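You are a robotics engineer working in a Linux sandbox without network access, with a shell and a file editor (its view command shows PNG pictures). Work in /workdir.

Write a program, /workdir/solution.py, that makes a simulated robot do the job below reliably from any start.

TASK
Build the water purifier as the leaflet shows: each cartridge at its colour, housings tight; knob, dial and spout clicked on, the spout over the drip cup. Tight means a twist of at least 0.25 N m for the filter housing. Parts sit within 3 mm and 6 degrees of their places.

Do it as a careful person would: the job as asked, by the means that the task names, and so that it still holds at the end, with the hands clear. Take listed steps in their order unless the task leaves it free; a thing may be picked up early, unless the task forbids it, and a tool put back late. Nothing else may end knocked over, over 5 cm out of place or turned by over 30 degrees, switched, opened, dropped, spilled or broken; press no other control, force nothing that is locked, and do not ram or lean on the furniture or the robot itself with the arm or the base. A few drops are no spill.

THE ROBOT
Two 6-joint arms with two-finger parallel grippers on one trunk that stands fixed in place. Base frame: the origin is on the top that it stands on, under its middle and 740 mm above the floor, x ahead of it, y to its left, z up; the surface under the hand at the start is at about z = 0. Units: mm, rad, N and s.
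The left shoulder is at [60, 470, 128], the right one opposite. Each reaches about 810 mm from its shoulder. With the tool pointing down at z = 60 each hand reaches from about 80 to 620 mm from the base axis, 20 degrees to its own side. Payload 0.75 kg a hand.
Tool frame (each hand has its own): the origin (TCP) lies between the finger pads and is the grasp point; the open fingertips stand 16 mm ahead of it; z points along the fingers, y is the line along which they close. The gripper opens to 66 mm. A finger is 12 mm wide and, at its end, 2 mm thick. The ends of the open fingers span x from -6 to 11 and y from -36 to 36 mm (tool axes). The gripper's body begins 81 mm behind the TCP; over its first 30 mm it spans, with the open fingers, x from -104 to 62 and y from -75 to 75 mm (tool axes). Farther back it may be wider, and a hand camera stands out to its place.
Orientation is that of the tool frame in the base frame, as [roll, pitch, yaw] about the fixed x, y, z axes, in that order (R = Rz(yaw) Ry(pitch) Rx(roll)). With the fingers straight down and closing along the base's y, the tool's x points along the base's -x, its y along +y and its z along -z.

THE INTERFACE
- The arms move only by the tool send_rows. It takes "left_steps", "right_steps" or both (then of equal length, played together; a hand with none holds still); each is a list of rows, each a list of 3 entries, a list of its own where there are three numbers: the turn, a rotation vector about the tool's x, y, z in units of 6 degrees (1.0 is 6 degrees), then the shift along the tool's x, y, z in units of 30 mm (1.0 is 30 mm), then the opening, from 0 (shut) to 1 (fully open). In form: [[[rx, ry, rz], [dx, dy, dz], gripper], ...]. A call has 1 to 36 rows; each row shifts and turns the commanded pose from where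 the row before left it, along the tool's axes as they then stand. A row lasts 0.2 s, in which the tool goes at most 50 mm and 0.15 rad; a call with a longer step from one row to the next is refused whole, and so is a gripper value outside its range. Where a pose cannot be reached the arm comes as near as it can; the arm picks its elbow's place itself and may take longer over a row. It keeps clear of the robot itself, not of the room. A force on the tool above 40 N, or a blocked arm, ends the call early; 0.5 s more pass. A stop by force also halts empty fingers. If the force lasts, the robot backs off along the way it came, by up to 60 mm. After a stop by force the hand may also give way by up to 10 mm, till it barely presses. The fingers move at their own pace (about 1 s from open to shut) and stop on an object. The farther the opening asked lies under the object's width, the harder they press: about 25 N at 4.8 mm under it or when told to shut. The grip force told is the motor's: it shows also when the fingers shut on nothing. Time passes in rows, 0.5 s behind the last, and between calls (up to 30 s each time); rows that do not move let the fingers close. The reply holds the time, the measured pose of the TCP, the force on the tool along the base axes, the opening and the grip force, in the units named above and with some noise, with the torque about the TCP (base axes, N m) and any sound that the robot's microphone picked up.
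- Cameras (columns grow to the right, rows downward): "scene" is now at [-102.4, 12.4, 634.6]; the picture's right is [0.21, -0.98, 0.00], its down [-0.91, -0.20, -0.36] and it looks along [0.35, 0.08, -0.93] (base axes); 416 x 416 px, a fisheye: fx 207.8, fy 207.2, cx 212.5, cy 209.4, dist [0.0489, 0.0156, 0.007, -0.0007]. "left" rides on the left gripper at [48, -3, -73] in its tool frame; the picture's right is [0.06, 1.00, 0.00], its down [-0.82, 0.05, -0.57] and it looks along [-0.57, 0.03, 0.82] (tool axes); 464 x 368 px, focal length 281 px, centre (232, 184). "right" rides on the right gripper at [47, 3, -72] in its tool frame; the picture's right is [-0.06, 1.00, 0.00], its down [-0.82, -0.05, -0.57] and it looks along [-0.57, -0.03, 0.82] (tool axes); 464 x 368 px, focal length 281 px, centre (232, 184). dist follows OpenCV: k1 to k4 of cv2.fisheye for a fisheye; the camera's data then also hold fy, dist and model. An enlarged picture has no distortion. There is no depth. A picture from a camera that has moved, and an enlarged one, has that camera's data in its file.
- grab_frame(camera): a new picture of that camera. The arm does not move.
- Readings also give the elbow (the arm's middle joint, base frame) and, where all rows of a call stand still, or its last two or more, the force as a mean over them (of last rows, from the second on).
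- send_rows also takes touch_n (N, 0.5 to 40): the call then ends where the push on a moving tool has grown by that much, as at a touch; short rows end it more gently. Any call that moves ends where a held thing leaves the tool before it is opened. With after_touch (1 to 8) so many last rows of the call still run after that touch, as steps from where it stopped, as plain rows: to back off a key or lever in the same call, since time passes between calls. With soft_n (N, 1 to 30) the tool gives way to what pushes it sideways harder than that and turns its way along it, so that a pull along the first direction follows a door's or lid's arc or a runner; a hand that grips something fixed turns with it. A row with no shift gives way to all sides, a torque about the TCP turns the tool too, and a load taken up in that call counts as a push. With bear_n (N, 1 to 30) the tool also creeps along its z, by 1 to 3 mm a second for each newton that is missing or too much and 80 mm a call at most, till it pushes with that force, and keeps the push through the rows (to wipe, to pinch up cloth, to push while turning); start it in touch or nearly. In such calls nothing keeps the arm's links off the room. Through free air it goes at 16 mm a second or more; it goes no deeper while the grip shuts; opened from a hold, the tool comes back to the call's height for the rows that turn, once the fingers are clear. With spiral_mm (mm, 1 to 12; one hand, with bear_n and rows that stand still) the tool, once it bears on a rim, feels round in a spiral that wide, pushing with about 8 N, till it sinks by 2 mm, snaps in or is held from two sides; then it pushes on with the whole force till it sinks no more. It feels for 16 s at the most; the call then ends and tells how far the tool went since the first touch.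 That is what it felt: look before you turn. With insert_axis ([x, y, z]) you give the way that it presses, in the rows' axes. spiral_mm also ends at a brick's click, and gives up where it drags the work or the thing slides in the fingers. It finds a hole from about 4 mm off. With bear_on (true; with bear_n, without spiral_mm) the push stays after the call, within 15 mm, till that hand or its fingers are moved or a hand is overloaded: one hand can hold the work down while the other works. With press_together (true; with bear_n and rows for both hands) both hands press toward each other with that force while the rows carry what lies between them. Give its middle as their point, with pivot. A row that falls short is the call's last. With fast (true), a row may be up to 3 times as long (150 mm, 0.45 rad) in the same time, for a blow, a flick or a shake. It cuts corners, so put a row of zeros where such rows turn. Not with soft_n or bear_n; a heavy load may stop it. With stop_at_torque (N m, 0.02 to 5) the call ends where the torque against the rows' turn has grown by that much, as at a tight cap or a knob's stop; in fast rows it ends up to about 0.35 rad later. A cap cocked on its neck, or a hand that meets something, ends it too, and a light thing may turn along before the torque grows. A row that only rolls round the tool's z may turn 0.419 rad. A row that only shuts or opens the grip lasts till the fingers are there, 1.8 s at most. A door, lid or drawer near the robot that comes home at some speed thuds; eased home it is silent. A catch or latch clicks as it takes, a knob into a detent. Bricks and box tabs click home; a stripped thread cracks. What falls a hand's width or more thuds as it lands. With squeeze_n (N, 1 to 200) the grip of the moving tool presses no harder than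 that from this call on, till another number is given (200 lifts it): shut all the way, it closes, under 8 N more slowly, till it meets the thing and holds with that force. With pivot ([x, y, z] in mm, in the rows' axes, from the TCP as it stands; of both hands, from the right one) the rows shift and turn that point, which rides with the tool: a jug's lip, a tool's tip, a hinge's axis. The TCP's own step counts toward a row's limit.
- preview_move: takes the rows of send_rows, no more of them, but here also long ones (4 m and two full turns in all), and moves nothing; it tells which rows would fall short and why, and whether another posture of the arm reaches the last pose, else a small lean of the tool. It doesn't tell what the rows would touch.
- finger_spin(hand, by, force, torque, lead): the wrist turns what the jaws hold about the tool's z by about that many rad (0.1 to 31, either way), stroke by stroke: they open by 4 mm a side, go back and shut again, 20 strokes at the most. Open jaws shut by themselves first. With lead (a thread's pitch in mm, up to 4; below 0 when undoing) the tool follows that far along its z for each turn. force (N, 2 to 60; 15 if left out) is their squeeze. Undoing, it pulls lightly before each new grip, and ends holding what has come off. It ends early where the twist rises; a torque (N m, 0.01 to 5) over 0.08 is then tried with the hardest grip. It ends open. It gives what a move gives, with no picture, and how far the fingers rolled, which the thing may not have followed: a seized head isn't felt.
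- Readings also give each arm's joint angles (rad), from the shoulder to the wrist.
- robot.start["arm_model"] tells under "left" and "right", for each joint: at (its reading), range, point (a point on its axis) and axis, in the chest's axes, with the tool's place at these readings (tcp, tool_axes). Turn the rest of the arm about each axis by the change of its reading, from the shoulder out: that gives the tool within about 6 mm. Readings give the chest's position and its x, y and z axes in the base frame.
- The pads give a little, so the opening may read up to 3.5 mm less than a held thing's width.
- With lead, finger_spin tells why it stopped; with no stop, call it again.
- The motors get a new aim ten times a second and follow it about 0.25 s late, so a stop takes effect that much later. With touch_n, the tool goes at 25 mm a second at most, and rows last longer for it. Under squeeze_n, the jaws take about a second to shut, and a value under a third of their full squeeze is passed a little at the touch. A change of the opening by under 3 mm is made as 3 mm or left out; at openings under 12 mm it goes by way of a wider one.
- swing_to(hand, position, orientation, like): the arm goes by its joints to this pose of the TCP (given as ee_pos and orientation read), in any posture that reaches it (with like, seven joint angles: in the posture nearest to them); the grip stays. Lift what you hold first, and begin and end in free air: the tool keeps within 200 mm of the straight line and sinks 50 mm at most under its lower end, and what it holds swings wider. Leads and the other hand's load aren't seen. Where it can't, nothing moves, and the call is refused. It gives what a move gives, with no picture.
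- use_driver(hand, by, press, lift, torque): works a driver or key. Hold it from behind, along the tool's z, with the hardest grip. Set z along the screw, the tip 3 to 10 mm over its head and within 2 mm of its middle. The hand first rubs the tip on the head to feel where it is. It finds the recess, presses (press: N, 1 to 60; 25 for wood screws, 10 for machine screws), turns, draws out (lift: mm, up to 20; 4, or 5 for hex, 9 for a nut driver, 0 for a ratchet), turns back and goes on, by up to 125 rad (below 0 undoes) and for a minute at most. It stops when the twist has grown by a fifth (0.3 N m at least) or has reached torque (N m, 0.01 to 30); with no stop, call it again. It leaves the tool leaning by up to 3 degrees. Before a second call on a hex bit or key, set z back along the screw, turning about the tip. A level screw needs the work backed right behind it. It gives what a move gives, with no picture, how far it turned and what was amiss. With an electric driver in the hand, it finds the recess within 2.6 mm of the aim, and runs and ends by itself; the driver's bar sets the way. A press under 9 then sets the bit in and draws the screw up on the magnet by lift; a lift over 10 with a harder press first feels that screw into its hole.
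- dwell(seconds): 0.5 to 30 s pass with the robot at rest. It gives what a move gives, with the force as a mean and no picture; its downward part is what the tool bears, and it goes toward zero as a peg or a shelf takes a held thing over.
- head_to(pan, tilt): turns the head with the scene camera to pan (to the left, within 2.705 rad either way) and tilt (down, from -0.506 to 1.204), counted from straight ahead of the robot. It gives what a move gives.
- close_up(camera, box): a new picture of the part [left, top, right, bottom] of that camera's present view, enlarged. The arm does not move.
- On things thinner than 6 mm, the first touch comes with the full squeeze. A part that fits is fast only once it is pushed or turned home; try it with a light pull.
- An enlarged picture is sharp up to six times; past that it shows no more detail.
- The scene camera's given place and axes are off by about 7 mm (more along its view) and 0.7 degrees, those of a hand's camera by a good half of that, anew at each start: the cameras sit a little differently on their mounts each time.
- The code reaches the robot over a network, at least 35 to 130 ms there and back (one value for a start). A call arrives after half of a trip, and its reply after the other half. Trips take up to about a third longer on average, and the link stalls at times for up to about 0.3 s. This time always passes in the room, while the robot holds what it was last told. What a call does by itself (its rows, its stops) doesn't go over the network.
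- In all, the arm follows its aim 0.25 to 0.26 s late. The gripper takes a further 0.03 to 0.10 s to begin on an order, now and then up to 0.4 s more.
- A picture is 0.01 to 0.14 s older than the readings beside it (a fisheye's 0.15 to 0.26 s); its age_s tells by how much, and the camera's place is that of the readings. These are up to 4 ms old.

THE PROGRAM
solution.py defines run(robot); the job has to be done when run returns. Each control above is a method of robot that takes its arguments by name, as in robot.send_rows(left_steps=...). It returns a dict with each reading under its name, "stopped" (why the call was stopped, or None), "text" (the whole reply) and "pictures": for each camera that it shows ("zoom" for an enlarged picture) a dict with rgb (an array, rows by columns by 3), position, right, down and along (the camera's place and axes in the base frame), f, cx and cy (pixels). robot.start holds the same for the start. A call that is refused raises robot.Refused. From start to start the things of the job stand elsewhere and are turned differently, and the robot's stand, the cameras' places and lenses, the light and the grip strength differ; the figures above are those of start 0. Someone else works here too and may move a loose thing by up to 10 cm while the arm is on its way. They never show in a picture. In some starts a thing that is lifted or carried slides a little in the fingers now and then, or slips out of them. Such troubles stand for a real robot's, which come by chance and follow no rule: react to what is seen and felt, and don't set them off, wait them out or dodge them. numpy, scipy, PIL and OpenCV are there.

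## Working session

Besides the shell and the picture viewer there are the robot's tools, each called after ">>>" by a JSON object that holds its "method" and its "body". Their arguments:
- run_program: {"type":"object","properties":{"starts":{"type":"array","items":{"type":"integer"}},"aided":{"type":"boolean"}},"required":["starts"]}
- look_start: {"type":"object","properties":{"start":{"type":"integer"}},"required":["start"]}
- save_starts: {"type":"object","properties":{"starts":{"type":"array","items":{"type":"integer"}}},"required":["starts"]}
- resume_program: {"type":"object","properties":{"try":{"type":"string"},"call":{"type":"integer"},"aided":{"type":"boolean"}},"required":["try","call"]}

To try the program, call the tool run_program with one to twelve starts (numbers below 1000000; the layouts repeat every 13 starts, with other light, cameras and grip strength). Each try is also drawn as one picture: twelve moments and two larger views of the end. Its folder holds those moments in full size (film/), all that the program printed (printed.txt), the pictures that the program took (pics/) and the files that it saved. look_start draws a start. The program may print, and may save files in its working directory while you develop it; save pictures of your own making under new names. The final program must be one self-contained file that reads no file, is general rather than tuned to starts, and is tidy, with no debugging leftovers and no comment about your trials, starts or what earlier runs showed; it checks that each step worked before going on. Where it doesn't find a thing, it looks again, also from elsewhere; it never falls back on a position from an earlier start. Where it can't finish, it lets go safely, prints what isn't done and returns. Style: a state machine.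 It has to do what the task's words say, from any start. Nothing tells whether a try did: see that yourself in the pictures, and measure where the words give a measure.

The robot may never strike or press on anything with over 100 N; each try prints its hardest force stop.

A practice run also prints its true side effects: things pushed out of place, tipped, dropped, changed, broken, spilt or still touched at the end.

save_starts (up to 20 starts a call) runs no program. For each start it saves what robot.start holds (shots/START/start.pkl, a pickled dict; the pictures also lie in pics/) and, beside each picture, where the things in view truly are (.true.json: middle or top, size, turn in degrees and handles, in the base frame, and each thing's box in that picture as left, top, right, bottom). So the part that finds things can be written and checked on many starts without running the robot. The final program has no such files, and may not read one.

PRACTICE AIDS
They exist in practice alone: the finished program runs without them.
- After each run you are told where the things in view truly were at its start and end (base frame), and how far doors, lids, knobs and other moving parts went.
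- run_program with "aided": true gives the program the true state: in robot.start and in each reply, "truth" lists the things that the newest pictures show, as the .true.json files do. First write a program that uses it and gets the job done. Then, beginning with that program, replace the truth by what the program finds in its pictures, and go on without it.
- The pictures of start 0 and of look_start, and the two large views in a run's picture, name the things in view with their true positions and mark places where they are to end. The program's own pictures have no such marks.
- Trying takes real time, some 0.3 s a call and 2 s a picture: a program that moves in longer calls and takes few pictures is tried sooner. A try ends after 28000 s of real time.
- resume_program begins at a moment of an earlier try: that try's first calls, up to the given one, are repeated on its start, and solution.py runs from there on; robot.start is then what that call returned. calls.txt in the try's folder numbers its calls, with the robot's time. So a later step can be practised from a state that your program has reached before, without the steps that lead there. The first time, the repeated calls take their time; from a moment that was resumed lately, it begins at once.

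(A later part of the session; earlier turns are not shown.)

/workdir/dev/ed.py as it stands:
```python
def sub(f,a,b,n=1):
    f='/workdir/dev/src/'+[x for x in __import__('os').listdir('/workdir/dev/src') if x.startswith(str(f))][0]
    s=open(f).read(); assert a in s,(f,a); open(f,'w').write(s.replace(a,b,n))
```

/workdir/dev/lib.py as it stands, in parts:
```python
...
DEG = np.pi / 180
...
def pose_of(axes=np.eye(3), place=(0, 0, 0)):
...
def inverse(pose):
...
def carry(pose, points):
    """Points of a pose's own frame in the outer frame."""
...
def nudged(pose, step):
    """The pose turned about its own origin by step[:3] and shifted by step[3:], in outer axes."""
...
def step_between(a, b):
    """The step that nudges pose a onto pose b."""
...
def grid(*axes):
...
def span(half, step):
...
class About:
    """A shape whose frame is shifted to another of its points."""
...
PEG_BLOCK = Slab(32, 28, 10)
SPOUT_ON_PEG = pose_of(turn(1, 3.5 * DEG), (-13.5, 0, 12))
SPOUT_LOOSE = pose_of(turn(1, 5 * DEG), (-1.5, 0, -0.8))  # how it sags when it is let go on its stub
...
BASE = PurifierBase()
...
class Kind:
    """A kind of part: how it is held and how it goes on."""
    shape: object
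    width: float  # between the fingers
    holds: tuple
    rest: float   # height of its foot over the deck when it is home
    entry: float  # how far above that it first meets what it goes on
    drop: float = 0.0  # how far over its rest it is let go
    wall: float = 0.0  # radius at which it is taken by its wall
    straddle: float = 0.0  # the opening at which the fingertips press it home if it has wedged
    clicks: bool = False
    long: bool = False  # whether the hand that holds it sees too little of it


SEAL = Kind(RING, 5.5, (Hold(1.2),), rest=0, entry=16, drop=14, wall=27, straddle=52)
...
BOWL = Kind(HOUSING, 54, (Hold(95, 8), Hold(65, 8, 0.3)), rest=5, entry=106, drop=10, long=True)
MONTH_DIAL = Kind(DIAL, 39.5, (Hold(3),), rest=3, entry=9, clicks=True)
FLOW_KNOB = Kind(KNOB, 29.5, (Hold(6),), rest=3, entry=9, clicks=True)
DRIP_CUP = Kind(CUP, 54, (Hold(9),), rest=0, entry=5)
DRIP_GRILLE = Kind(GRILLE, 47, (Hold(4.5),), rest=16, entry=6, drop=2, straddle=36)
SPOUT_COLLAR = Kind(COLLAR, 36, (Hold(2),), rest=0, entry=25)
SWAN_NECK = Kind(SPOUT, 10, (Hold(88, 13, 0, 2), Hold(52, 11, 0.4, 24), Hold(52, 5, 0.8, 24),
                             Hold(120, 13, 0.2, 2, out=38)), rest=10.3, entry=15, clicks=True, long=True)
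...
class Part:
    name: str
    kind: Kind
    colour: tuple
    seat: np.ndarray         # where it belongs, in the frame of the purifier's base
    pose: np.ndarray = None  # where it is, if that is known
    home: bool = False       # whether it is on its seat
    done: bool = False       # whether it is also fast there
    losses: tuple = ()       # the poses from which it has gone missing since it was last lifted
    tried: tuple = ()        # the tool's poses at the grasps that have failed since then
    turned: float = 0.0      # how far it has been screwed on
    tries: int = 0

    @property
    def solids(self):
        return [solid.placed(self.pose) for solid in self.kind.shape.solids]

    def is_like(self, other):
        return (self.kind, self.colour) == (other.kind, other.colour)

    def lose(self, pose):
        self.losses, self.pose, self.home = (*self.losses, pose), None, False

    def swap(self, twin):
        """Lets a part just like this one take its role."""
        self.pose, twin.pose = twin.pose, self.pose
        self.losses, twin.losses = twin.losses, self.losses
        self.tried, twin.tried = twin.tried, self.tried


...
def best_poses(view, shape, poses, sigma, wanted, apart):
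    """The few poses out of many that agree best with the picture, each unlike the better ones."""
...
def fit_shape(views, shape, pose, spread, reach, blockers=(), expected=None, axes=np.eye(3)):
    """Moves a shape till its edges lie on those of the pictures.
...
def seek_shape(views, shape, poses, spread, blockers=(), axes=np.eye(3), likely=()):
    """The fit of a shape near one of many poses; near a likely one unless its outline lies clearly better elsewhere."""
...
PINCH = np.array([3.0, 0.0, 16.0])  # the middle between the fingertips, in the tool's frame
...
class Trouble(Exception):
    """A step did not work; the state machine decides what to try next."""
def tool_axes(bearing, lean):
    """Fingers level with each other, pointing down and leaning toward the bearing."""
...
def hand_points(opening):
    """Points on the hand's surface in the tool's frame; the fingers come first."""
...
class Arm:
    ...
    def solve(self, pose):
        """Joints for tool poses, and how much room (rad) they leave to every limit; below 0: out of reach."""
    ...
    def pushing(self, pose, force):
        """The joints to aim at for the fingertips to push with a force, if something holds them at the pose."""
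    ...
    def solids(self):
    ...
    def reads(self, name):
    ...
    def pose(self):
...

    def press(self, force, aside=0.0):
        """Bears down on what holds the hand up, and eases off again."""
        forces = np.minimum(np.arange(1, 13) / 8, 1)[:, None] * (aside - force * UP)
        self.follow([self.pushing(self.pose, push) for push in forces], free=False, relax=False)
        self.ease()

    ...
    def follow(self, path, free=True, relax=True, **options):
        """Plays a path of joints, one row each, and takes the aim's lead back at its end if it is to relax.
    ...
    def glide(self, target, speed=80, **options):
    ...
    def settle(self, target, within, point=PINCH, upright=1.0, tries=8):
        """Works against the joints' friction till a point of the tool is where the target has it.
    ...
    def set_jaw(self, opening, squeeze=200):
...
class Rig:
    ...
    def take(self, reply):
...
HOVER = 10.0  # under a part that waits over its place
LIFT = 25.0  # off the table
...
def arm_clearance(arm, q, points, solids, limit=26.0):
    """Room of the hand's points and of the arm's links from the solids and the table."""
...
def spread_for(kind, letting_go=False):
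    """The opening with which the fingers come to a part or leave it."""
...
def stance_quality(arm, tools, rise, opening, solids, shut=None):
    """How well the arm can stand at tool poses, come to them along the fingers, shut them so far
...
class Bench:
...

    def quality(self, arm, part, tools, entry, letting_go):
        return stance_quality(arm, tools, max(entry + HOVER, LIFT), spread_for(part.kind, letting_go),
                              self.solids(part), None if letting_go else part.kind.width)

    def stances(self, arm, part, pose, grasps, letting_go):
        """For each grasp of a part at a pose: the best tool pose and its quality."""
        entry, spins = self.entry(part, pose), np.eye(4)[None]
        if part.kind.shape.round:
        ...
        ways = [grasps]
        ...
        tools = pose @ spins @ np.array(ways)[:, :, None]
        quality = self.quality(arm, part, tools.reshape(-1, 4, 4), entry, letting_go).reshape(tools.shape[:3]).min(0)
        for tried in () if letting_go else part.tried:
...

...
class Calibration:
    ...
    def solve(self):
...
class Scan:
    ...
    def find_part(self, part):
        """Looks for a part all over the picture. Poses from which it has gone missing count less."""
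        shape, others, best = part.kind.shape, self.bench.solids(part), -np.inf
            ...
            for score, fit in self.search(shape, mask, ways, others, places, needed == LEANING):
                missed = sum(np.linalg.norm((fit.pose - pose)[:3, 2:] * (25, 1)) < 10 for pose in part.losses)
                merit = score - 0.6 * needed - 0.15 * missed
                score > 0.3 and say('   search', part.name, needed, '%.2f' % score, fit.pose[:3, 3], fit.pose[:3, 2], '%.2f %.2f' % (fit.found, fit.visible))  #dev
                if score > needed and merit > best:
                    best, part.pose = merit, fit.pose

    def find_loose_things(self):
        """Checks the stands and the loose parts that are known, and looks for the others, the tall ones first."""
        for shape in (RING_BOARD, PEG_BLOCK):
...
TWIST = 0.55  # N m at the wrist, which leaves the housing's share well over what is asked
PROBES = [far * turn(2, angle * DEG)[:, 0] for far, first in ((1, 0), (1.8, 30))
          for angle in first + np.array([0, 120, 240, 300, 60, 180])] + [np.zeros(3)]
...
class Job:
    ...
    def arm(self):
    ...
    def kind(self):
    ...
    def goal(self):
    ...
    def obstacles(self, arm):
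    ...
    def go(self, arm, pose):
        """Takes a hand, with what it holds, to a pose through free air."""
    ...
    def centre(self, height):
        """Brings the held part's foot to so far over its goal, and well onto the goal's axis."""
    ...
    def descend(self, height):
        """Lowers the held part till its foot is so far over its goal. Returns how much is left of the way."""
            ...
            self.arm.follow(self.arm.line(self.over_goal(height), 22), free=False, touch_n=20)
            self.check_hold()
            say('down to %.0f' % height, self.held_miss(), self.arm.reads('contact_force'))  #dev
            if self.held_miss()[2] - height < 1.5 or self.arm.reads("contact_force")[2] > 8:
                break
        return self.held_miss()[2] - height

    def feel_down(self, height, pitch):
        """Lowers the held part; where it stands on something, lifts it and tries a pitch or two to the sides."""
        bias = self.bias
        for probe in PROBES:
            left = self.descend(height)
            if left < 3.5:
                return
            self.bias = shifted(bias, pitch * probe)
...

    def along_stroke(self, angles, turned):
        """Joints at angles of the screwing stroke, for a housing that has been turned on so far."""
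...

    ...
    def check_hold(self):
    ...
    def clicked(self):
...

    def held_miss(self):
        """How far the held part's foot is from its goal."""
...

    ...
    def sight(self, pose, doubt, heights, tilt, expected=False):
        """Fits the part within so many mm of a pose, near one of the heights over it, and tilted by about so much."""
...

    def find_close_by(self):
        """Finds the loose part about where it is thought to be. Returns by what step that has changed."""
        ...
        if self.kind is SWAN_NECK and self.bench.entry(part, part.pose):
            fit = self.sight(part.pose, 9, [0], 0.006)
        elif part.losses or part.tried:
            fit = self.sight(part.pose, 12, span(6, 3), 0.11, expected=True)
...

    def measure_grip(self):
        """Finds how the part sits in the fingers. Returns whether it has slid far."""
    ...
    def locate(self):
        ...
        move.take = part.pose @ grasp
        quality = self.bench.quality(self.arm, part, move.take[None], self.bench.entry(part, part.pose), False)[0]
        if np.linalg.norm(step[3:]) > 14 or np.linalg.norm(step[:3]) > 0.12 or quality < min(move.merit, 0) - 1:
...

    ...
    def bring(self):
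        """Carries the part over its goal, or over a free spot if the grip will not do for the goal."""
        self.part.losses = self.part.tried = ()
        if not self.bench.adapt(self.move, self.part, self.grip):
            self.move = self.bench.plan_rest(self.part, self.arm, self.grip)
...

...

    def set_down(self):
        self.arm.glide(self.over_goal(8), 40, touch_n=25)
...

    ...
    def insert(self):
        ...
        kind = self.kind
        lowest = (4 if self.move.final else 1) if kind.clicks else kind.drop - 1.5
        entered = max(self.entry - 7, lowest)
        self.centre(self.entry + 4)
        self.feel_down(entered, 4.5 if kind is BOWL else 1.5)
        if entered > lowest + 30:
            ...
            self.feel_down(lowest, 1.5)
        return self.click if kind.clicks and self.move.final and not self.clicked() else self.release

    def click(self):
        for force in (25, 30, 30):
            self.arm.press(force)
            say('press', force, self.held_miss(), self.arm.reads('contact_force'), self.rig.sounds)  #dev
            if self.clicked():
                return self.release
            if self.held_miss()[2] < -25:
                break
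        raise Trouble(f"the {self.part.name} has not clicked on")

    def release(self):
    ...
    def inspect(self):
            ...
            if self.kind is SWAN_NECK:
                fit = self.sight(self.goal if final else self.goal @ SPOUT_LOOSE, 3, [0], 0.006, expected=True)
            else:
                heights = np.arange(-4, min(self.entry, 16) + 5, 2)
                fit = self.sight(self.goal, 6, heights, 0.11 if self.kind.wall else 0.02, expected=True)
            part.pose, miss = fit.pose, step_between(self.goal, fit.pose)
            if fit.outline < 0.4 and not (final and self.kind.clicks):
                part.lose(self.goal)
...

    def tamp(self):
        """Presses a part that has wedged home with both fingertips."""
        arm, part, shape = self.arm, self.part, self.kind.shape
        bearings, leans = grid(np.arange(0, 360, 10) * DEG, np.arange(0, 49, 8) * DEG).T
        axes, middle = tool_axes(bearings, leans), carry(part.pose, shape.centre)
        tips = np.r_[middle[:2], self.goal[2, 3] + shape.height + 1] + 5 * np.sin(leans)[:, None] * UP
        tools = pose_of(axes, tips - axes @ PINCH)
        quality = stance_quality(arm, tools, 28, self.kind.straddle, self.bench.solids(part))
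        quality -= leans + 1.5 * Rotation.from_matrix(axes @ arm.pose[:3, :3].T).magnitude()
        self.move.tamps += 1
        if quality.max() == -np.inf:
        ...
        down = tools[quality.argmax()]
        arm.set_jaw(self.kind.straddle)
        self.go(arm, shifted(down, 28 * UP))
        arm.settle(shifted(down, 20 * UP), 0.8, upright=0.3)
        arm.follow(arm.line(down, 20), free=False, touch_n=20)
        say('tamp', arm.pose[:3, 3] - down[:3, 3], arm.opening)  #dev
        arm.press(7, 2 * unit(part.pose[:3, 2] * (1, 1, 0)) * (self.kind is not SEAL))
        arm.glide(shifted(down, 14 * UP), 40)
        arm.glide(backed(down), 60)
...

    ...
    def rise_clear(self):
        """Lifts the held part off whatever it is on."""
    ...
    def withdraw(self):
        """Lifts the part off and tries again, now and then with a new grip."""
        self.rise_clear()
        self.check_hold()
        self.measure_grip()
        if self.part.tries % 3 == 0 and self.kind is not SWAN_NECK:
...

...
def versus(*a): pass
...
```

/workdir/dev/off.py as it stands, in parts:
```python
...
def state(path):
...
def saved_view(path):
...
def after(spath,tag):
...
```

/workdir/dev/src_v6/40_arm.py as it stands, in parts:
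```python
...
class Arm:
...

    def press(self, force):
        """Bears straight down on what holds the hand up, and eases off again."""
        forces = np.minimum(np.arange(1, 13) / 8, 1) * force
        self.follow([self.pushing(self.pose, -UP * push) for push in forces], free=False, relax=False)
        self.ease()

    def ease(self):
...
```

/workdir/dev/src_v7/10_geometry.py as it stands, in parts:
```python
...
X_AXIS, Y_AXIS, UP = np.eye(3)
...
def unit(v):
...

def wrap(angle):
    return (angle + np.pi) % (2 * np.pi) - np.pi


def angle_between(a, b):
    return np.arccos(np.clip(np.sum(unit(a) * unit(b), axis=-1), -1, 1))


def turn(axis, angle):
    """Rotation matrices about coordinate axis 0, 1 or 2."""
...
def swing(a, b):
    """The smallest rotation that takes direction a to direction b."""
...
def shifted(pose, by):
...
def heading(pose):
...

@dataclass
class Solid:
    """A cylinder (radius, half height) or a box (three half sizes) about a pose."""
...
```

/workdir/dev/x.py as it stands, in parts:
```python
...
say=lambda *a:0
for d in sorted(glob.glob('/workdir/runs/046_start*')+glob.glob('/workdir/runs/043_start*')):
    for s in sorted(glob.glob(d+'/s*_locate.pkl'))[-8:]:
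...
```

```bash
cd /workdir/dev; cat > y.py <<'E'
from off import *
say=lambda *a:0
show=lambda *a:0
for d in sorted(glob.glob('/workdir/runs/046_start*')):
    for s in sorted(glob.glob(d+'/s*_align.pkl')):
        job=state(s); p=job.part
        if p.kind.long: continue
        try: v=saved_view(after(s,'grip'))
        except IndexError: continue
        tool=v.pose@inverse(job.arm.mount); pinch=pose_of(place=carry(inverse(job.grip),PINCH))
        shape=About(p.kind.shape,pinch[:3,3]); old=tool@job.grip@pinch
        slides = span(min(p.kind.shape.height / 2 + 4, 24), 1.5)
        guesses = tool @ nudged(job.grip @ pinch, grid([0], span(0.4, 0.04), [0], slides, [0], slides))
        sway = 0.05 if p.kind.wall else 0.015
        B=job.bench.solids(p)
        fit = seek_shape([v], shape, guesses, [sway, 0.04, sway, 2, 0.7, 2], B, tool[:3, :3], [old])
        kept=fit_shape([v],shape,old,[.004,.004,.004,.25,.25,.25],1.0,B)
        sl=step_between(old,fit.pose)
        if p.kind is DRIP_GRILLE or fit.outline-kept.outline>.1 or np.linalg.norm(sl[:3])>2*DEG:
          print(d[-2:],os.path.basename(s)[1:5],p.name,'new %.2f kept %.2f'%(fit.outline,kept.outline),'slide %.1f deg %.1f mm'%(np.linalg.norm(sl[:3])/DEG,np.linalg.norm(sl[3:])),versus(job,fit.pose@inverse(pinch)),versus(job,old@inverse(pinch)),flush=True)
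E
timeout 500 python3 y.py
```

```text
   seek 0.99 0.98 0.97 0.97 0.96 0.99 0.98 0.98 0.96 0.85 0.98
64 0117 sealing ring 1 new 0.99 kept 0.61 slide 4.6 deg 0.7 mm [-1.9  0.1 -0.7  4.5  5. ] [-1.5 -0.3 -1.2  0.1  5. ]
   seek 1.00 1.00 1.00 1.00 1.00 1.00 1.00 1.00 1.00 0.68 0.90
   seek 0.98 0.98 0.98 0.98 0.98 0.98 0.97 0.99 0.98 0.96 0.98
   seek 0.98 0.98 0.98 0.98 0.99 0.99 0.99 0.99 0.95 0.98 0.99
   seek 0.83 0.83 0.75 0.74 0.49 0.48 0.49 0.48 0.49 0.77 0.49
   seek 0.78 0.78 0.83 0.44 0.44 0.78 0.78 0.45 0.41 0.46 0.44
   seek 0.90 0.90 0.90 0.90 0.90 0.90 0.91 0.61 0.61 0.90 0.61
   seek 0.73 0.75 0.54 0.77 0.57 0.64 0.57 0.59 0.60 0.59 0.72
   seek 0.85 0.85 0.84 0.84 0.45 0.45 0.85 0.85 0.86 0.46 0.45
   seek 0.65 0.65 0.65 0.64 0.65 0.34 0.32 0.31 0.65 0.30 0.28
   seek 0.63 0.63 0.64 0.68 0.71 0.71 0.71 0.72 0.72 0.64 0.63
64 0812 drip grille new 0.63 kept 0.98 slide 8.5 deg 1.8 mm [ 0.2 -0.  -3.4  8.6  0. ] [-0.1 -0.3 -1.6  0.2  0. ]
   seek 0.76 0.75 0.76 0.75 0.75 0.75 0.75 0.23 0.75 0.73 0.46
   seek 0.96 0.96 0.96 0.97 0.97 0.97 0.95 0.98 0.97 0.96 0.98
   seek 0.98 0.99 0.98 0.99 0.98 0.97 0.99 0.97 0.98 0.69 0.99
   seek 0.98 0.98 0.98 0.97 0.97 0.97 0.98 0.98 0.98 0.97 0.97
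   seek 0.75 0.47 0.48 0.75 0.46 0.46 0.44 0.46 0.47 0.43 0.41
   seek 0.81 0.81 0.50 0.50 0.46 0.60 0.49 0.55 0.47 0.48 0.85
   seek 0.87 0.86 0.74 0.85 0.94 0.82 0.74 0.94 0.72 0.67 0.85
   seek 0.93 0.94 0.93 0.69 0.64 0.76 0.93 0.58 0.93 0.48 0.70
   seek 0.97 0.97 0.97 0.79 0.97 0.97 0.97 0.97 0.46 0.97 0.42
   seek 0.98 0.98 0.98 0.63 0.98 0.98 0.98 0.63 0.54 0.85 0.63
   seek 0.67 0.68 0.68 0.68 0.33 0.67 0.67 0.47 0.27 0.32 0.33
   seek 0.79 0.80 0.79 0.80 0.80 0.80 0.54 0.40 0.80 0.79 0.62
   seek 0.95 0.95 0.51 0.94 0.48 0.41 0.42 0.95 0.53 0.68 0.95
65 0762 drip grille new 0.95 kept 0.95 slide 0.1 deg 0.3 mm [-0.4 -0.5 -1.3  0.4  0. ] [-0.4 -0.5 -1.5  0.3  0. ]
   seek 0.96 0.96 0.96 0.96 0.96 0.96 0.96 0.95 0.95 0.96 0.96
   seek 1.00 1.00 1.00 0.98 1.00 1.00 0.96 0.98 1.00 1.00 1.00
   seek 0.99 0.99 0.99 0.99 0.99 0.99 0.99 1.00 0.96 0.99 0.98
   seek 1.00 1.00 1.00 1.00 1.00 1.00 1.00 0.99 1.00 0.99 1.00
   seek 0.99 0.99 1.00 0.99 0.99 0.99 1.00 0.99 0.98 0.99 0.97
   seek 0.72 0.73 0.56 0.47 0.51 0.44 0.49 0.44 0.58 0.43 0.49
   seek 0.78 0.49 0.49 0.47 0.46 0.48 0.50 0.48 0.47 0.45 0.68
   seek 0.83 0.83 0.95 0.83 0.83 0.95 0.83 0.95 0.66 0.66 0.66
   seek 0.53 0.51 0.55 0.59 0.61 0.53 0.59 0.50 0.53 0.49 0.46
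   seek 0.61 0.59 0.59 0.58 0.60 0.60 0.60 0.58 0.35 0.61 0.53
   seek 0.71 0.69 0.68 0.70 0.69 0.51 0.68 0.44 0.71 0.71 0.69
66 0678 drip cup new 0.71 kept 0.43 slide 1.1 deg 6.1 mm [-1.1 -0.8 -1.9  1.2  2. ] [-0.8 -0.8  4.2  0.1  2. ]
   seek 0.83 0.85 0.83 0.83 0.85 0.82 0.84 0.73 0.62 0.81 0.56
66 0715 drip grille new 0.83 kept 0.95 slide 8.6 deg 2.4 mm [-2.   1.4 -4.3  8.7  0. ] [-2.   1.4 -1.5  0.1  0. ]
   seek 0.88 0.84 0.69 0.85 0.88 0.97 0.89 0.89 0.78 0.88 0.78
66 0722 drip grille new 0.88 kept 0.88 slide 0.3 deg 0.7 mm [-2.3  1.7 -5.3  0.2 11. ] [-2.9  1.9 -5.2  0.2 11. ]
   seek 1.00 1.00 1.00 1.00 1.00 1.00 1.00 1.00 1.00 1.00 1.00
   seek 0.21 0.82 0.62 0.50 0.54 0.54 0.50 0.82 0.49 0.49 0.53
67 0128 sealing ring 2 new 0.82 kept 0.04 slide 22.5 deg 6.0 mm [ 1.6 -0.9 -0.5 22.4 23. ] [ 3.1 -7.6  2.2  0.3 23. ]
   seek 0.93 0.91 0.92 0.57 0.56 0.91 0.59 0.93 0.91 0.92 0.53
67 0135 sealing ring 2 new 0.93 kept 0.53 slide 4.7 deg 0.5 mm [ 2.1 -1.2  0.3  4.3  4. ] [ 2.4 -1.6 -1.   0.6  4. ]
   seek 0.98 0.98 0.98 0.98 0.98 0.95 0.95 0.95 0.98 0.91 0.98
   seek 0.82 0.40 0.71 0.69 0.56 0.70 0.70 0.65 0.81 0.43 0.73
   seek 0.93 0.93 0.92 0.92 0.85 0.68 0.93 0.58 0.59 0.85 0.59
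   seek 0.87 0.87 0.42 0.42 0.87 0.87 0.87 0.63 0.47 0.52 0.43
   seek 0.95 0.95 0.59 0.96 0.96 0.54 0.95 0.43 0.67 0.59 0.44
   seek 0.81 0.80 0.70 0.80 0.61 0.74 0.60 0.55 0.61 0.66 0.63
   seek 0.66 0.66 0.66 0.39 0.66 0.33 0.66 0.34 0.66 0.38 0.66
   seek 0.87 0.60 0.87 0.62 0.55 0.86 0.88 0.87 0.46 0.65 0.63
67 0739 drip grille new 0.87 kept 0.90 slide 0.2 deg 0.7 mm [ 2.4  0.3 -0.2  0.5  1. ] [ 3.1  0.4 -0.4  0.3  1. ]
   seek 0.83 0.83 0.82 0.82 0.83 0.37 0.83 0.83 0.42 0.82 0.82
   seek 0.97 0.97 0.97 0.96 0.97 0.95 0.96 0.97 0.97 0.61 0.97
   seek 0.86 0.87 0.86 0.87 0.88 0.87 0.87 0.88 0.49 0.86 0.89
   seek 0.99 0.99 0.99 0.99 0.99 0.99 0.99 0.97 0.99 0.69 0.97
   seek 0.96 0.96 0.96 0.97 0.97 0.71 0.96 0.95 0.70 0.97 0.69
   seek 0.95 0.80 0.79 0.95 0.80 0.80 0.95 0.80 0.82 0.80 0.79
   seek 0.95 0.80 0.81 0.95 0.65 0.68 0.95 0.61 0.53 0.62 0.69
   seek 1.00 1.00 0.58 1.00 1.00 1.00 1.00 0.51 0.99 0.54 1.00
   seek 0.97 0.51 0.50 0.97 0.97 0.53 0.51 0.98 0.51 0.54 0.97
   seek 0.98 0.98 0.40 0.37 0.36 0.39 0.98 0.98 0.98 0.37 0.98
   seek 0.97 0.36 0.45 0.79 0.39 0.92 0.95 0.97 0.35 0.27 0.45
68 0682 flow knob new 0.97 kept 0.11 slide 0.4 deg 2.6 mm [0.4 0.6 1.4 0.4 1. ] [-1.9 -0.5  0.8  0.   1. ]
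   seek 0.94 0.95 0.59 0.57 0.95 0.59 0.60 0.94 0.95 0.81 0.95
   seek 0.72 0.72 0.72 0.72 0.61 0.42 0.72 0.39 0.72 0.41 0.72
   seek 0.75 0.90 0.75 0.70 0.81 0.97 0.81 0.52 0.99 0.90 0.81
68 0784 drip grille new 0.99 kept 0.99 slide 0.3 deg 0.5 mm [-0.8  0.3 -0.9  0.5  1. ] [-1.   0.6 -1.1  0.6  1. ]
   seek 0.91 0.91 0.91 0.91 0.92 0.91 0.45 0.91 0.37 0.92 0.90
   seek 0.98 0.98 0.98 0.99 0.99 0.98 0.99 0.99 0.60 0.98 0.54
69 0076 sealing ring 1 new 0.98 kept 0.50 slide 5.0 deg 0.4 mm [ 3.3 -1.1 -0.   4.9  5. ] [ 3.4 -1.4 -0.2  0.2  5. ]
   seek 0.99 0.99 0.99 0.99 0.99 0.99 0.99 0.58 0.76 1.00 0.99
   seek 1.00 1.00 1.00 1.00 1.00 1.00 1.00 1.00 1.00 1.00 1.00
   seek 0.98 0.98 0.98 0.97 0.97 0.98 0.95 0.97 0.87 0.98 0.98
   seek 0.91 0.90 0.89 0.91 0.81 0.43 0.90 0.83 0.92 0.92 0.66
   seek 0.93 0.93 0.93 0.93 0.94 0.55 0.56 0.58 0.93 0.93 0.57
   seek 0.87 0.87 0.49 0.84 0.45 0.54 0.60 0.50 0.88 0.54 0.54
   seek 0.94 0.94 0.94 0.94 0.46 0.59 0.54 0.64 0.59 0.94 0.95
   seek 1.00 0.79 0.41 0.36 0.93 0.36 0.92 0.52 0.37 0.42 1.00
   seek 0.71 0.71 0.71 0.68 0.69 0.68 0.70 0.65 0.52 0.45 0.68
   seek 0.59 0.62 0.61 0.49 0.63 0.59 0.54 0.54 0.57 0.51 0.43
69 0761 drip grille new 0.59 kept 0.49 slide 2.9 deg 3.4 mm [ 2.8 -1.6 -2.2  3.2  1. ] [ 2.1 -1.3  1.1  0.5  1. ]
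   seek 0.70 0.70 0.50 0.71 0.60 0.43 0.70 0.43 0.70 0.61 0.70
69 0799 spout collar new 0.70 kept 0.48 slide 3.3 deg 1.1 mm [3.1 1.  0.2 3.3 3. ] [3.6 1.9 0.5 0.2 3. ]
   seek 0.99 0.99 0.98 0.98 0.98 0.98 0.99 0.97 0.99 0.72 0.99
   seek 1.00 1.00 1.00 1.00 0.91 0.59 0.66 0.74 1.00 0.67 1.00
   seek 0.99 0.99 0.99 0.98 0.99 0.99 0.98 0.54 0.99 0.99 0.98
   seek 1.00 1.00 1.00 1.00 1.00 1.00 0.70 0.63 1.00 1.00 1.00
   seek 1.00 1.00 1.00 1.00 0.99 0.97 0.98 1.00 1.00 0.99 0.98
   seek 0.85 0.84 0.85 0.84 0.84 0.89 0.40 0.84 0.71 0.68 0.51
   seek 0.92 0.92 0.92 0.91 0.92 0.92 0.59 0.42 0.60 0.57 0.55
   seek 0.89 0.82 0.46 0.57 0.59 0.60 0.82 0.65 0.82 0.64 0.89
   seek 0.50 0.55 0.54 0.50 0.63 0.59 0.56 0.59 0.51 0.56 0.52
   seek 0.82 0.82 0.82 0.83 0.82 0.56 0.85 0.59 0.56 0.57 0.64
   seek 0.69 0.69 0.69 0.69 0.69 0.69 0.69 0.43 0.46 0.69 0.69
70 0766 drip cup new 0.69 kept 0.45 slide 0.3 deg 1.4 mm [-0.1 -0.6 -1.4  0.2  0. ] [-0.7 -1.9 -1.5  0.2  0. ]
   seek 0.65 0.61 0.60 0.62 0.64 0.65 0.71 0.71 0.69 0.69 0.95
70 0802 drip grille new 0.95 kept 0.95 slide 0.1 deg 0.5 mm [-1.4 -1.3 -0.7  0.   0. ] [-1.1 -1.5 -0.6  0.1  0. ]
   seek 0.92 0.92 0.92 0.90 0.92 0.91 0.92 0.91 0.90 0.92 0.92
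   seek 1.00 1.00 1.00 1.00 0.97 0.97 0.61 0.97 0.99 1.00 0.97
   seek 1.00 1.00 1.00 1.00 1.00 1.00 1.00 0.97 0.98 0.98 1.00
71 0119 sealing ring 1 new 1.00 kept 0.28 slide 4.6 deg 1.2 mm [-1.3  1.4  0.9  4.4  5. ] [-2.8  1.   0.1  0.1  5. ]
   seek 0.98 0.98 0.98 0.60 0.99 0.98 0.54 0.98 0.97 0.56 0.99
   seek 0.86 0.86 0.86 0.85 0.85 0.86 0.87 0.67 0.86 0.60 0.84
   seek 1.00 1.00 1.00 1.00 1.00 1.00 1.00 0.66 0.66 0.99 1.00
   seek 1.00 1.00 1.00 1.00 0.62 1.00 1.00 1.00 1.00 1.00 0.58
   seek 0.93 0.81 0.91 0.79 0.93 0.64 0.93 0.56 0.86 0.93 0.67
   seek 0.95 0.95 0.95 0.94 0.86 0.94 0.95 0.60 0.95 0.90 0.86
   seek 0.92 0.92 0.92 0.92 0.92 0.54 0.53 0.58 0.49 0.92 0.54
   seek 0.96 0.96 0.95 0.96 0.53 0.50 0.54 0.55 0.97 0.95 0.96
   seek 0.97 0.97 0.70 0.89 0.97 0.97 0.97 0.74 0.73 0.96 0.58
   seek 0.71 0.71 0.71 0.71 0.71 0.71 0.34 0.36 0.71 0.71 0.49
   seek 0.96 0.96 0.50 0.52 0.96 0.96 0.95 0.74 0.58 0.96 0.95
71 0825 drip grille new 0.96 kept 0.95 slide 0.1 deg 1.0 mm [ 0.3  2.4 -0.8  0.6  0. ] [ 0.8  2.7 -1.6  0.7  0. ]
   seek 0.09 0.91 0.91 0.45 0.46 0.92 0.47 0.46 0.44 0.47 0.92
71 0903 drip grille new 0.92 kept 0.07 slide 2.3 deg 8.7 mm [ 1.1  2.4 -0.5  2.5  3. ] [ 1.   2.3 -9.1  0.2  3. ]
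   seek 0.92 0.80 0.92 0.92 0.92 0.92 0.92 0.79 0.92 0.92 0.76
71 0910 drip grille new 0.92 kept 0.92 slide 0.1 deg 0.4 mm [-1.1  3.8  0.1  0.3  1. ] [-0.7  3.9  0.1  0.4  1. ]
   seek 0.92 0.93 0.93 0.93 0.42 0.92 0.44 0.92 0.93 0.49 0.74
71 0939 drip grille new 0.92 kept 0.92 slide 0.1 deg 0.4 mm [ 0.6  2.4 -0.8  0.2  1. ] [ 0.9  2.6 -0.7  0.2  1. ]
   seek 0.85 0.85 0.86 0.84 0.84 0.84 0.83 0.86 0.86 0.84 0.86
   seek 1.00 1.00 0.99 1.00 1.00 1.00 0.99 1.00 0.65 1.00 1.00
   seek 0.95 0.95 0.94 0.76 0.94 0.94 0.95 0.94 0.95 0.68 0.94
   seek 1.00 1.00 1.00 1.00 0.99 0.99 1.00 1.00 0.99 1.00 0.65
   seek 0.96 0.98 0.96 0.98 0.97 0.97 0.92 0.98 0.98 0.97 0.97
   seek 0.75 0.75 0.75 0.75 0.53 0.45 0.73 0.74 0.54 0.63 0.75
   seek 0.76 0.44 0.41 0.40 0.75 0.50 0.32 0.54 0.49 0.43 0.44
   seek 0.91 0.91 0.69 0.90 0.73 0.68 0.73 0.90 0.37 0.64 0.70
   seek 0.47 0.52 0.48 0.47 0.42 0.51 0.45 0.53 0.47 0.48 0.47
   seek 0.95 0.95 0.95 0.65 0.54 0.46 0.95 0.55 0.95 0.95 0.53
   seek 0.94 0.87 0.94 0.91 0.95 0.53 0.94 0.94 0.46 0.94 0.51
   seek 0.81 0.81 0.81 0.81 0.48 0.81 0.81 0.46 0.81 0.81 0.72
   seek 0.83 0.83 0.82 0.83 0.84 0.39 0.63 0.35 0.39 0.59 0.83
   seek 0.94 0.95 0.94 0.63 0.52 0.60 0.57 0.57 0.66 0.63 0.22
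72 0845 drip grille new 0.94 kept 0.95 slide 0.0 deg 0.5 mm [-0.1  0.2  0.   0.2  0. ] [-0.   0.5 -0.3  0.2  0. ]
   seek 0.78 0.78 0.78 0.64 0.66 0.65 0.61 0.64 0.59 0.73 0.78
   seek 0.85 0.85 0.85 0.85 0.85 0.46 0.85 0.45 0.85 0.84 0.45
   seek 0.98 0.98 0.99 0.98 0.98 0.97 0.99 0.96 0.97 0.99 0.92
   seek 0.96 0.96 0.99 0.96 0.99 0.96 0.96 0.98 0.98 0.99 0.95
   seek 1.00 1.00 1.00 1.00 1.00 1.00 1.00 1.00 1.00 1.00 1.00
   seek 0.69 0.69 0.69 0.69 0.79 0.69 0.51 0.62 0.55 0.70 0.50
73 0175 sediment cartridge new 0.69 kept 0.61 slide 2.7 deg 0.7 mm [ 0.2  0.1 -1.1  2.9  2. ] [ 1.4  1.4 -1.3  0.2  2. ]
   seek 0.82 0.82 0.45 0.82 0.46 0.46 0.49 0.48 0.41 0.47 0.51
   seek 0.86 0.89 0.72 0.72 0.89 0.86 0.71 0.87 0.87 0.87 0.71
   seek 0.98 0.98 0.98 0.55 0.61 0.32 0.98 0.61 0.98 0.98 0.60
73 0540 month dial new 0.98 kept 0.79 slide 0.2 deg 1.9 mm [ 0.7  1.5 -0.4  0.2  0. ] [ 1.9  1.6 -1.8  0.2  0. ]
   seek 0.94 0.95 0.59 0.94 0.94 0.59 0.52 0.53 0.59 0.94 0.50
   seek 1.00 1.00 1.00 0.54 1.00 0.59 1.00 0.55 0.47 1.00 0.60
   seek 0.59 0.67 0.64 0.59 0.58 0.58 0.66 0.58 0.64 0.60 0.60
   seek 0.99 0.93 0.99 0.88 0.47 0.99 0.65 0.37 0.50 0.97 0.98
   seek 0.65 0.65 0.65 0.65 0.65 0.50 0.43 0.65 0.43 0.36 0.38
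   seek 0.59 0.59 0.59 0.59 0.59 0.33 0.59 0.31 0.34 0.33 0.32
   seek 0.92 0.92 0.92 0.42 0.92 0.92 0.91 0.58 0.92 0.45 0.91
73 0823 drip grille new 0.92 kept 0.91 slide 0.1 deg 0.2 mm [-0.1 -0.9 -1.   0.1  0. ] [-0.  -0.8 -1.1  0.2  0. ]
   seek 0.95 0.59 0.56 0.95 0.44 0.41 0.42 0.95 0.95 0.40 0.95
```

```bash
cd /workdir/dev; cp -r src src_v7b 2>/dev/null; cat >> off.py <<'E'
def quiet():
    globals().update(say=lambda *a:0,show=lambda *a:0)
E
cat > e.py <<'E'
from ed import sub
sub(30,'''    fits = [fit_shape(views, shape, guess, spread, 2.5, blockers, axes=axes)
            for guess in [*likely, *best_poses(views[0], shape, poses, 1.0, 10, 2.5)]]
    say('   seek', ' '.join('%.2f' % fit.outline for fit in fits))  #dev
    return fits[np.argmax([0.8 * fit.outline + 0.2 * fit.found + 0.1 * (i < len(likely)) for i, fit in enumerate(fits)])]
''','''    starts = [(pose, reach, 0.1) for pose in likely for reach in (2.5, 0.8)]
    starts += [(pose, 2.5, 0.0) for pose in best_poses(views[0], shape, poses, 1.0, 10, 2.5)]
    fits = [(fit_shape(views, shape, pose, spread, reach, blockers, axes=axes), bonus) for pose, reach, bonus in starts]
    say('   seek', ' '.join('%.2f' % fit.outline for fit, _ in fits))  #dev
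    return max(fits, key=lambda pair: 0.8 * pair[0].outline + 0.2 * pair[0].found + pair[1])[0]
''')
sub(30,'"""The fit of a shape near one of many poses; near a likely one unless its outline lies clearly better elsewhere."""','"""The fit of a shape near one of many poses; near a likely one unless it fits clearly better elsewhere."""')
E
python3 e.py; sed -i 's/^say=lambda.*/quiet()/; /^show=lambda/d; s/if p.kind.long: continue/if p.kind not in (DRIP_GRILLE,DRIP_CUP): continue/' y.py; timeout 500 python3 y.py
```

```text
64 0812 drip grille new 0.96 kept 0.98 slide 0.3 deg 0.5 mm [ 0.  -0.  -1.2  0.3  0. ] [-0.1 -0.3 -1.6  0.2  0. ]
65 0762 drip grille new 0.95 kept 0.95 slide 0.1 deg 0.3 mm [-0.4 -0.5 -1.3  0.4  0. ] [-0.4 -0.5 -1.5  0.3  0. ]
66 0678 drip cup new 0.71 kept 0.43 slide 1.1 deg 6.1 mm [-1.1 -0.8 -1.9  1.2  2. ] [-0.8 -0.8  4.2  0.1  2. ]
66 0715 drip grille new 0.95 kept 0.95 slide 0.2 deg 0.9 mm [-2.1  1.5 -2.4  0.3  0. ] [-2.   1.4 -1.5  0.1  0. ]
66 0722 drip grille new 0.88 kept 0.88 slide 0.3 deg 0.7 mm [-2.3  1.7 -5.3  0.2 11. ] [-2.9  1.9 -5.2  0.2 11. ]
67 0739 drip grille new 0.88 kept 0.90 slide 0.2 deg 0.7 mm [ 2.4  0.3 -0.2  0.5  1. ] [ 3.1  0.4 -0.4  0.3  1. ]
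68 0784 drip grille new 1.00 kept 0.99 slide 0.2 deg 0.4 mm [-0.8  0.3 -0.9  0.5  1. ] [-1.   0.6 -1.1  0.6  1. ]
69 0761 drip grille new 0.59 kept 0.49 slide 2.9 deg 3.4 mm [ 2.8 -1.6 -2.2  3.2  1. ] [ 2.1 -1.3  1.1  0.5  1. ]
70 0766 drip cup new 0.69 kept 0.45 slide 0.3 deg 1.4 mm [-0.1 -0.6 -1.4  0.2  0. ] [-0.7 -1.9 -1.5  0.2  0. ]
70 0802 drip grille new 0.95 kept 0.95 slide 0.1 deg 0.5 mm [-1.4 -1.3 -0.7  0.   0. ] [-1.1 -1.5 -0.6  0.1  0. ]
71 0825 drip grille new 0.96 kept 0.95 slide 0.1 deg 1.0 mm [ 0.3  2.4 -0.8  0.6  0. ] [ 0.8  2.7 -1.6  0.7  0. ]
71 0903 drip grille new 0.92 kept 0.07 slide 2.3 deg 8.7 mm [ 1.1  2.4 -0.5  2.5  3. ] [ 1.   2.3 -9.1  0.2  3. ]
71 0910 drip grille new 0.92 kept 0.92 slide 0.1 deg 0.4 mm [-1.1  3.8  0.1  0.3  1. ] [-0.7  3.9  0.1  0.4  1. ]
71 0939 drip grille new 0.92 kept 0.92 slide 0.1 deg 0.4 mm [ 0.6  2.4 -0.8  0.2  1. ] [ 0.9  2.6 -0.7  0.2  1. ]
72 0845 drip grille new 0.94 kept 0.95 slide 0.0 deg 0.5 mm [-0.1  0.2  0.   0.3  0. ] [-0.   0.5 -0.3  0.2  0. ]
73 0823 drip grille new 0.92 kept 0.91 slide 0.0 deg 0.1 mm [-0.1 -0.9 -1.   0.2  0. ] [-0.  -0.8 -1.1  0.2  0. ]
```

```bash
cd /workdir/dev; cat > e.py <<'E'
from ed import sub
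# leads
sub(20,'''    tried: tuple = ()        # the tool's poses at the grasps that have failed since then
''','''    leads: tuple = ()        # the poses at which it has been made out since it went missing
    tried: tuple = ()        # the tool's poses at the grasps that have failed since it was last lifted
''')
sub(20,'''        self.losses, twin.losses = twin.losses, self.losses
''','''        self.losses, twin.losses = twin.losses, self.losses
        self.leads, twin.leads = twin.leads, self.leads
''')
sub(65,'''Poses from which it has gone missing count less."""''','''Poses that have been followed up in vain count less."""''')
sub(65,'''< 10 for pose in part.losses)
                merit = score - 0.6 * needed - 0.15 * missed''','''< 10 for pose in part.leads)
                merit = score - 0.8 * needed - 0.15 * missed''')
sub(65,'''                    best, part.pose = merit, fit.pose
''','''                    best, part.pose = merit, fit.pose
        if part.losses and part.pose is not None:
            part.leads += (part.pose,)
''')
sub(80,'self.part.losses = self.part.tried = ()\n        if not self.bench.adapt','self.part.losses = self.part.leads = self.part.tried = ()\n        if not self.bench.adapt')
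# kinds
sub(20,'rest=3, entry=9, clicks=True)\nFLOW','rest=3, entry=9, straddle=20, clicks=True)\nFLOW')
sub(20,'rest=3, entry=9, clicks=True)\nDRIP','rest=3, entry=9, straddle=13, clicks=True)\nDRIP')
sub(20,'drop=2, straddle=36)','drop=2, straddle=62)')
sub(20,"# the opening at which the fingertips press it home if it has wedged","# the opening with which the fingertips come to push it home")
sub(20,'(-13.5, 0, 12))','(-12.5, 0, 12))')
# planning with the straightened spout
sub(55,'''@dataclass
class Move:''','''def straightened(pose):
    """The pose of a spout that has been set upright on its peg; leaning as it rests, it would wedge."""
    return pose_of(swing(pose[:3, 2], UP) @ pose[:3, :3], pose[:3, 3] + UP)


@dataclass
class Move:''')
sub(55,'''    def quality(self, arm, part, tools, entry, letting_go):
        return stance_quality(arm, tools, max(entry + HOVER, LIFT), spread_for(part.kind, letting_go),
                              self.solids(part), None if letting_go else part.kind.width)
''','''    def quality(self, arm, part, pose, tools, letting_go=False):
        """How well a hand at each of the tool poses can take a part from a pose, or leave it there."""
        kind, entry = part.kind, self.entry(part, pose)
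        rise = max(entry + HOVER, LIFT)
        quality = stance_quality(arm, tools, rise, spread_for(kind, letting_go), self.solids(part),
                                 None if letting_go else kind.width)
        if kind is SWAN_NECK and entry and not letting_go:
            tools = straightened(pose) @ inverse(pose) @ tools
            quality[arm.solve(np.array([tools, shifted(tools, rise * UP)]))[1].min(0) < 0] = -np.inf
        return quality
''')
sub(55,"self.quality(arm, part, tools.reshape(-1, 4, 4), entry, letting_go)","self.quality(arm, part, pose, tools.reshape(-1, 4, 4), letting_go)")
sub(80,"self.bench.quality(self.arm, part, move.take[None], self.bench.entry(part, part.pose), False)[0]","self.bench.quality(self.arm, part, part.pose, move.take[None])[0]")
# spout by its support
sub(80,'''    def find_close_by(self):''','''    def sight_upright_spout(self):
        """Seen edge-on, the spout tells little of how far off it is; the base or the block under it tells more."""
        pose, seat, on_stub = self.part.pose, self.part.seat, self.is_on_stub(self.part.pose)
        shape, support = (BASE, self.bench.base) if on_stub else (PEG_BLOCK, self.bench.stands.get(PEG_BLOCK))
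        if support is None:
            return self.sight(pose, 9, [0], 0.006)
        guesses = nudged(support, grid([0], [0], span(0.04, 0.02), span(8, 1.5), span(8, 1.5), [0]))
        blockers = [solid for part in self.bench.parts if part.pose is not None for solid in part.solids]
        fit = seek_shape([self.arm.look()], shape, guesses, [0.003, 0.003, 0.02, 3, 3, 0.7], blockers)
        sure, upon = fit.found > 0.9 and fit.visible > (0.04 if on_stub else 0.2), inverse(support) @ pose
        say('support', on_stub, '%.2f %.2f' % (fit.found, fit.visible), step_between(support, fit.pose)[3:])  #dev
        if on_stub:
            upon = pose_of(turn(2, heading(upon)), seat[:3, 3] + 3 * UP) @ SPOUT_LOOSE
            return self.sight((fit.pose if sure else support) @ upon, 2.5 if sure else 4.5, [0], 0.006, expected=True)
        if not sure:
            return self.sight(pose, 9, [0], 0.006)
        peg = SPOUT_ON_PEG[:3, 3] * (-np.sign(upon[0, 3]), 1, 1)
        upon = pose_of(turn(2, heading(upon)) @ SPOUT_ON_PEG[:3, :3], peg)
        return self.sight(fit.pose @ upon, 2.5, [0], 0.006, expected=True)

    def find_close_by(self):''')
sub(80,'''            fit = self.sight(part.pose, 9, [0], 0.006)
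        elif part.losses''','''            fit = self.sight_upright_spout()
        elif part.losses''')
sub(80,'''    def held_miss(self):''','''    def is_on_stub(self, pose):
        return np.linalg.norm((self.bench.base @ self.part.seat - pose)[:3, 3]) < 12

    def held_miss(self):''')
# swivel
sub(80,'''    def along_stroke(self''','''    def swivel_path(self):
        """Joints that turn the held spout about its foot to its goal, the way round that is clear of the housings;
        None if the arm cannot go that way."""
        arm, held = self.arm, self.arm.pose @ self.grip
        angle = (heading(inverse(self.move.goal) @ held) + np.pi / 2) % (2 * np.pi) - np.pi / 2
        axes = self.move.goal[:3, :3] @ turn(2, np.linspace(angle, 0, int(abs(angle) / 0.06) + 3))
        path, room = arm.solve(pose_of(axes, held[:3, 3]) @ inverse(self.grip))
        gap = arm_clearance(arm, path, hand_points(arm.opening), self.obstacles(arm))
        say('swivel', round(angle / DEG), 'room %.2f gap %.1f step %.2f' % (room.min(), gap.min(), np.abs(np.diff(path, axis=0)).max()))  #dev
        able = room.min() > -0.1 and gap.min() > 4 and np.abs(np.diff([arm.joints, *path], axis=0)).max() < 0.3
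        return path if able else None

    def along_stroke(self''')
sub(80,'''        self.check_hold()
        return self.lift

    def lift(self):
        entry, held = self.bench.entry(self.part, self.part.pose), self.arm.pose @ self.grip
        if entry and self.kind is SWAN_NECK:  # leaning as it rests, it would wedge
            held = pose_of(swing(held[:3, 2], UP) @ held[:3, :3], held[:3, 3] + UP)
            self.arm.glide(held @ inverse(self.grip), 15)
''','''        self.check_hold()
        if self.kind is SWAN_NECK and arm.opening < 7.5:  # only the fingers' edges have the tube
            return self.retreat
        return self.lift

    def lift(self):
        entry, held = self.bench.entry(self.part, self.part.pose), self.arm.pose @ self.grip
        if entry and self.kind is SWAN_NECK:
            held = straightened(held)
            self.arm.glide(held @ inverse(self.grip), 15)
            if self.move.final and self.is_on_stub(held) and self.swivel_path() is not None:
                return self.swivel
''')
sub(80,'''    def set_down(self):''','''    def swivel(self):
        """Turns the spout on its stub till it is over the cup, looks how it is held and corrects for that."""
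        for look in (True, False):
            path = self.swivel_path()
            stopped = "out of reach" if path is None else self.arm.follow(path, free=False)
            if stopped:
                raise Trouble(f"the {self.part.name} does not swivel: {stopped}")
            self.check_hold()
            if look:
                self.bias = pose_of(place=(self.arm.pose @ self.grip - self.move.goal)[:3, 3] * (1, 1, 0))
                self.measure_grip()
        return self.click

    def set_down(self):''')
# insert, click
sub(80,'''        lowest = (4 if self.move.final else 1) if kind.clicks else kind.drop - 1.5
        entered = max(self.entry - 7, lowest)
        self.centre(self.entry + 4)
''','''        pressed = kind is SWAN_NECK and self.move.final
        lowest = 4 if pressed else 1.5 if kind.clicks else kind.drop - 1.5
        entered = max(self.entry - 7, lowest)
        self.centre(self.entry + 4)
        if kind is DRIP_GRILLE:  # the fingertips meet the cup's rim about where the grille would
            self.descend(lowest)
            return self.release
''')
sub(80,"return self.click if kind.clicks and self.move.final and not self.clicked() else self.release","return self.click if pressed else self.release")
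sub(80,'''        for force in (25, 30, 30):
            self.arm.press(force)
            say('press', force, self.held_miss(), self.arm.reads('contact_force'), self.rig.sounds)  #dev
            if self.clicked():
                return self.release
            if self.held_miss()[2] < -25:
                break
        raise Trouble(f"the {self.part.name} has not clicked on")
''','''        """Pushes the spout home. If the fingers slide instead, it is left on its stub for a new grip."""
        for force in CLICK_FORCES:
            if not self.clicked() and self.held_miss()[2] > -25:
                self.arm.press(force)
                say('press', force, self.held_miss(), self.arm.reads('contact_force'), self.rig.sounds)  #dev
        if not self.clicked():
            self.measure_grip()
            if np.linalg.norm(self.held_miss() * (1, 1, 0.5)) > 6:
                raise Trouble(f"the {self.part.name} has not clicked on")
        return self.release
''')
sub(80,'PROBES = [','CLICK_FORCES = 26, 32, 38\nPROBES = [')
sub(80,'''                fit = self.sight(self.goal if final else self.goal @ SPOUT_LOOSE, 3, [0], 0.006, expected=True)
''','''                loose = shifted(self.goal, 3 * UP * final) @ SPOUT_LOOSE
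                fit = self.sight(self.goal if self.clicked() else loose, 3, [0], 0.006, expected=True)
''')
sub(80,"0.11 if self.kind.wall else 0.02, expected=True)","0.11 if self.kind.drop else 0.02, expected=True)")
sub(80,"if fit.outline < 0.4 and not (final and self.kind.clicks):","if fit.outline < 0.4 and not (self.kind.clicks and self.clicked()):")
sub(80,'''        """Presses a part that has wedged home with both fingertips."""
        arm, part, shape = self.arm, self.part, self.kind.shape
        bearings, leans = grid(np.arange(0, 360, 10) * DEG, np.arange(0, 49, 8) * DEG).T
        axes, middle = tool_axes(bearings, leans), carry(part.pose, shape.centre)
        tips = np.r_[middle[:2], self.goal[2, 3] + shape.height + 1] + 5 * np.sin(leans)[:, None] * UP
        tools = pose_of(axes, tips - axes @ PINCH)
        quality = stance_quality(arm, tools, 28, self.kind.straddle, self.bench.solids(part))
        quality -= leans + 1.5 * Rotation.from_matrix(axes @ arm.pose[:3, :3].T).magnitude()
''','''        """Pushes a part home with both fingertips: a dial till it clicks, a ring or a grille that is cocked."""
        arm, part, kind = self.arm, self.part, self.kind
        bearings, leans = grid(np.arange(0, 360, 10) * DEG, span(48, 8) * DEG).T
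        axes, corners = tool_axes(bearings, leans), PINCH + 5.2 * np.sign(leans)[:, None] * X_AXIS
        middle = self.goal[:3, 3] if kind is DRIP_GRILLE else carry(part.pose, kind.shape.centre)
        top = np.r_[middle[:2], self.goal[2, 3] + kind.shape.height + 1]
        tools = pose_of(axes, top - (axes @ corners[..., None])[..., 0])
        quality = stance_quality(arm, tools, 28, kind.straddle, self.bench.solids(part))
        quality -= np.abs(leans) + Rotation.from_matrix(axes @ arm.pose[:3, :3].T).magnitude()
        quality += np.abs(axes[:, :2, 1] @ part.pose[:2, 2]) * (25 if kind is DRIP_GRILLE else 5)
''')
sub(80,'''        arm.set_jaw(self.kind.straddle)
        self.go(arm, shifted(down, 28 * UP))
        arm.settle(shifted(down, 20 * UP), 0.8, upright=0.3)
''','''        arm.set_jaw(kind.straddle)
        self.go(arm, shifted(down, 28 * UP))
        arm.settle(shifted(down, 20 * UP), 0.8, upright=0.3)
''')
sub(80,'''        arm.press(7, 2 * unit(part.pose[:3, 2] * (1, 1, 0)) * (self.kind is not SEAL))
''','''        if kind is DRIP_GRILLE:  # the side that rests on the rim stands high, and is pushed off it
            arm.settle(down, 0.8)
            arm.set_jaw(kind.width - 3)
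            say('nudge', arm.pose[:3, 3] - down[:3, 3], arm.opening)  #dev
            arm.set_jaw(kind.straddle)
        for force in CLICK_FORCES if kind.clicks else [7] * (kind is SEAL):
            if not (kind.clicks and self.clicked()):
                arm.press(force)
                say('press', force, arm.pose[:3, 3] - down[:3, 3], self.rig.sounds)  #dev
''')
sub(40,'''    def press(self, force, aside=0.0):
        """Bears down on what holds the hand up, and eases off again."""
        forces = np.minimum(np.arange(1, 13) / 8, 1)[:, None] * (aside - force * UP)
        self.follow([self.pushing(self.pose, push) for push in forces], free=False, relax=False)
''','''    def press(self, force):
        """Bears down on what holds the hand up, and eases off again."""
        forces = np.minimum(np.arange(1, 13) / 8, 1)[:, None] * -force * UP
        self.follow([self.pushing(self.pose, push) for push in forces], free=False, relax=False)
        say('   bearing', self.reads('contact_force'))  #dev
''')
sub(80,'''        """Lifts the part off and tries again, now and then with a new grip."""
        self.rise_clear()
        self.check_hold()
''','''        """Lifts the part off and tries again, now and then with a new grip. If it does not come off, it is let go."""
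        with suppress(Trouble):
            self.rise_clear()
        if self.bench.entry(self.part, self.arm.pose @ self.grip):
            return self.retreat
        self.check_hold()
''')
sub(10,open('src/10_geometry.py').read().split('def wrap')[1].split('def angle_between')[0].join(['def wrap','']),'')
E
python3 e.py; python3 undef.py; sed -n 20,36p src/10_geometry.py; grep -n "def span" -A4 src/10_geometry.py
```

```text
unused ['io', 'load_state', 'run', 'sys', 'wrap']

# ---------------------------------------------------------------- geometry

X_AXIS, Y_AXIS, UP = np.eye(3)
DEG = np.pi / 180


def unit(v):
    return v / np.maximum(np.linalg.norm(v, axis=-1, keepdims=True), 1e-9)


def angle_between(a, b):
    return np.arccos(np.clip(np.sum(unit(a) * unit(b), axis=-1), -1, 1))


def turn(axis, angle):
    """Rotation matrices about coordinate axis 0, 1 or 2."""
100:def span(half, step):
101-    count = int(half / step)
102-    return np.arange(-count, count + 1) * step
103-
104-
```

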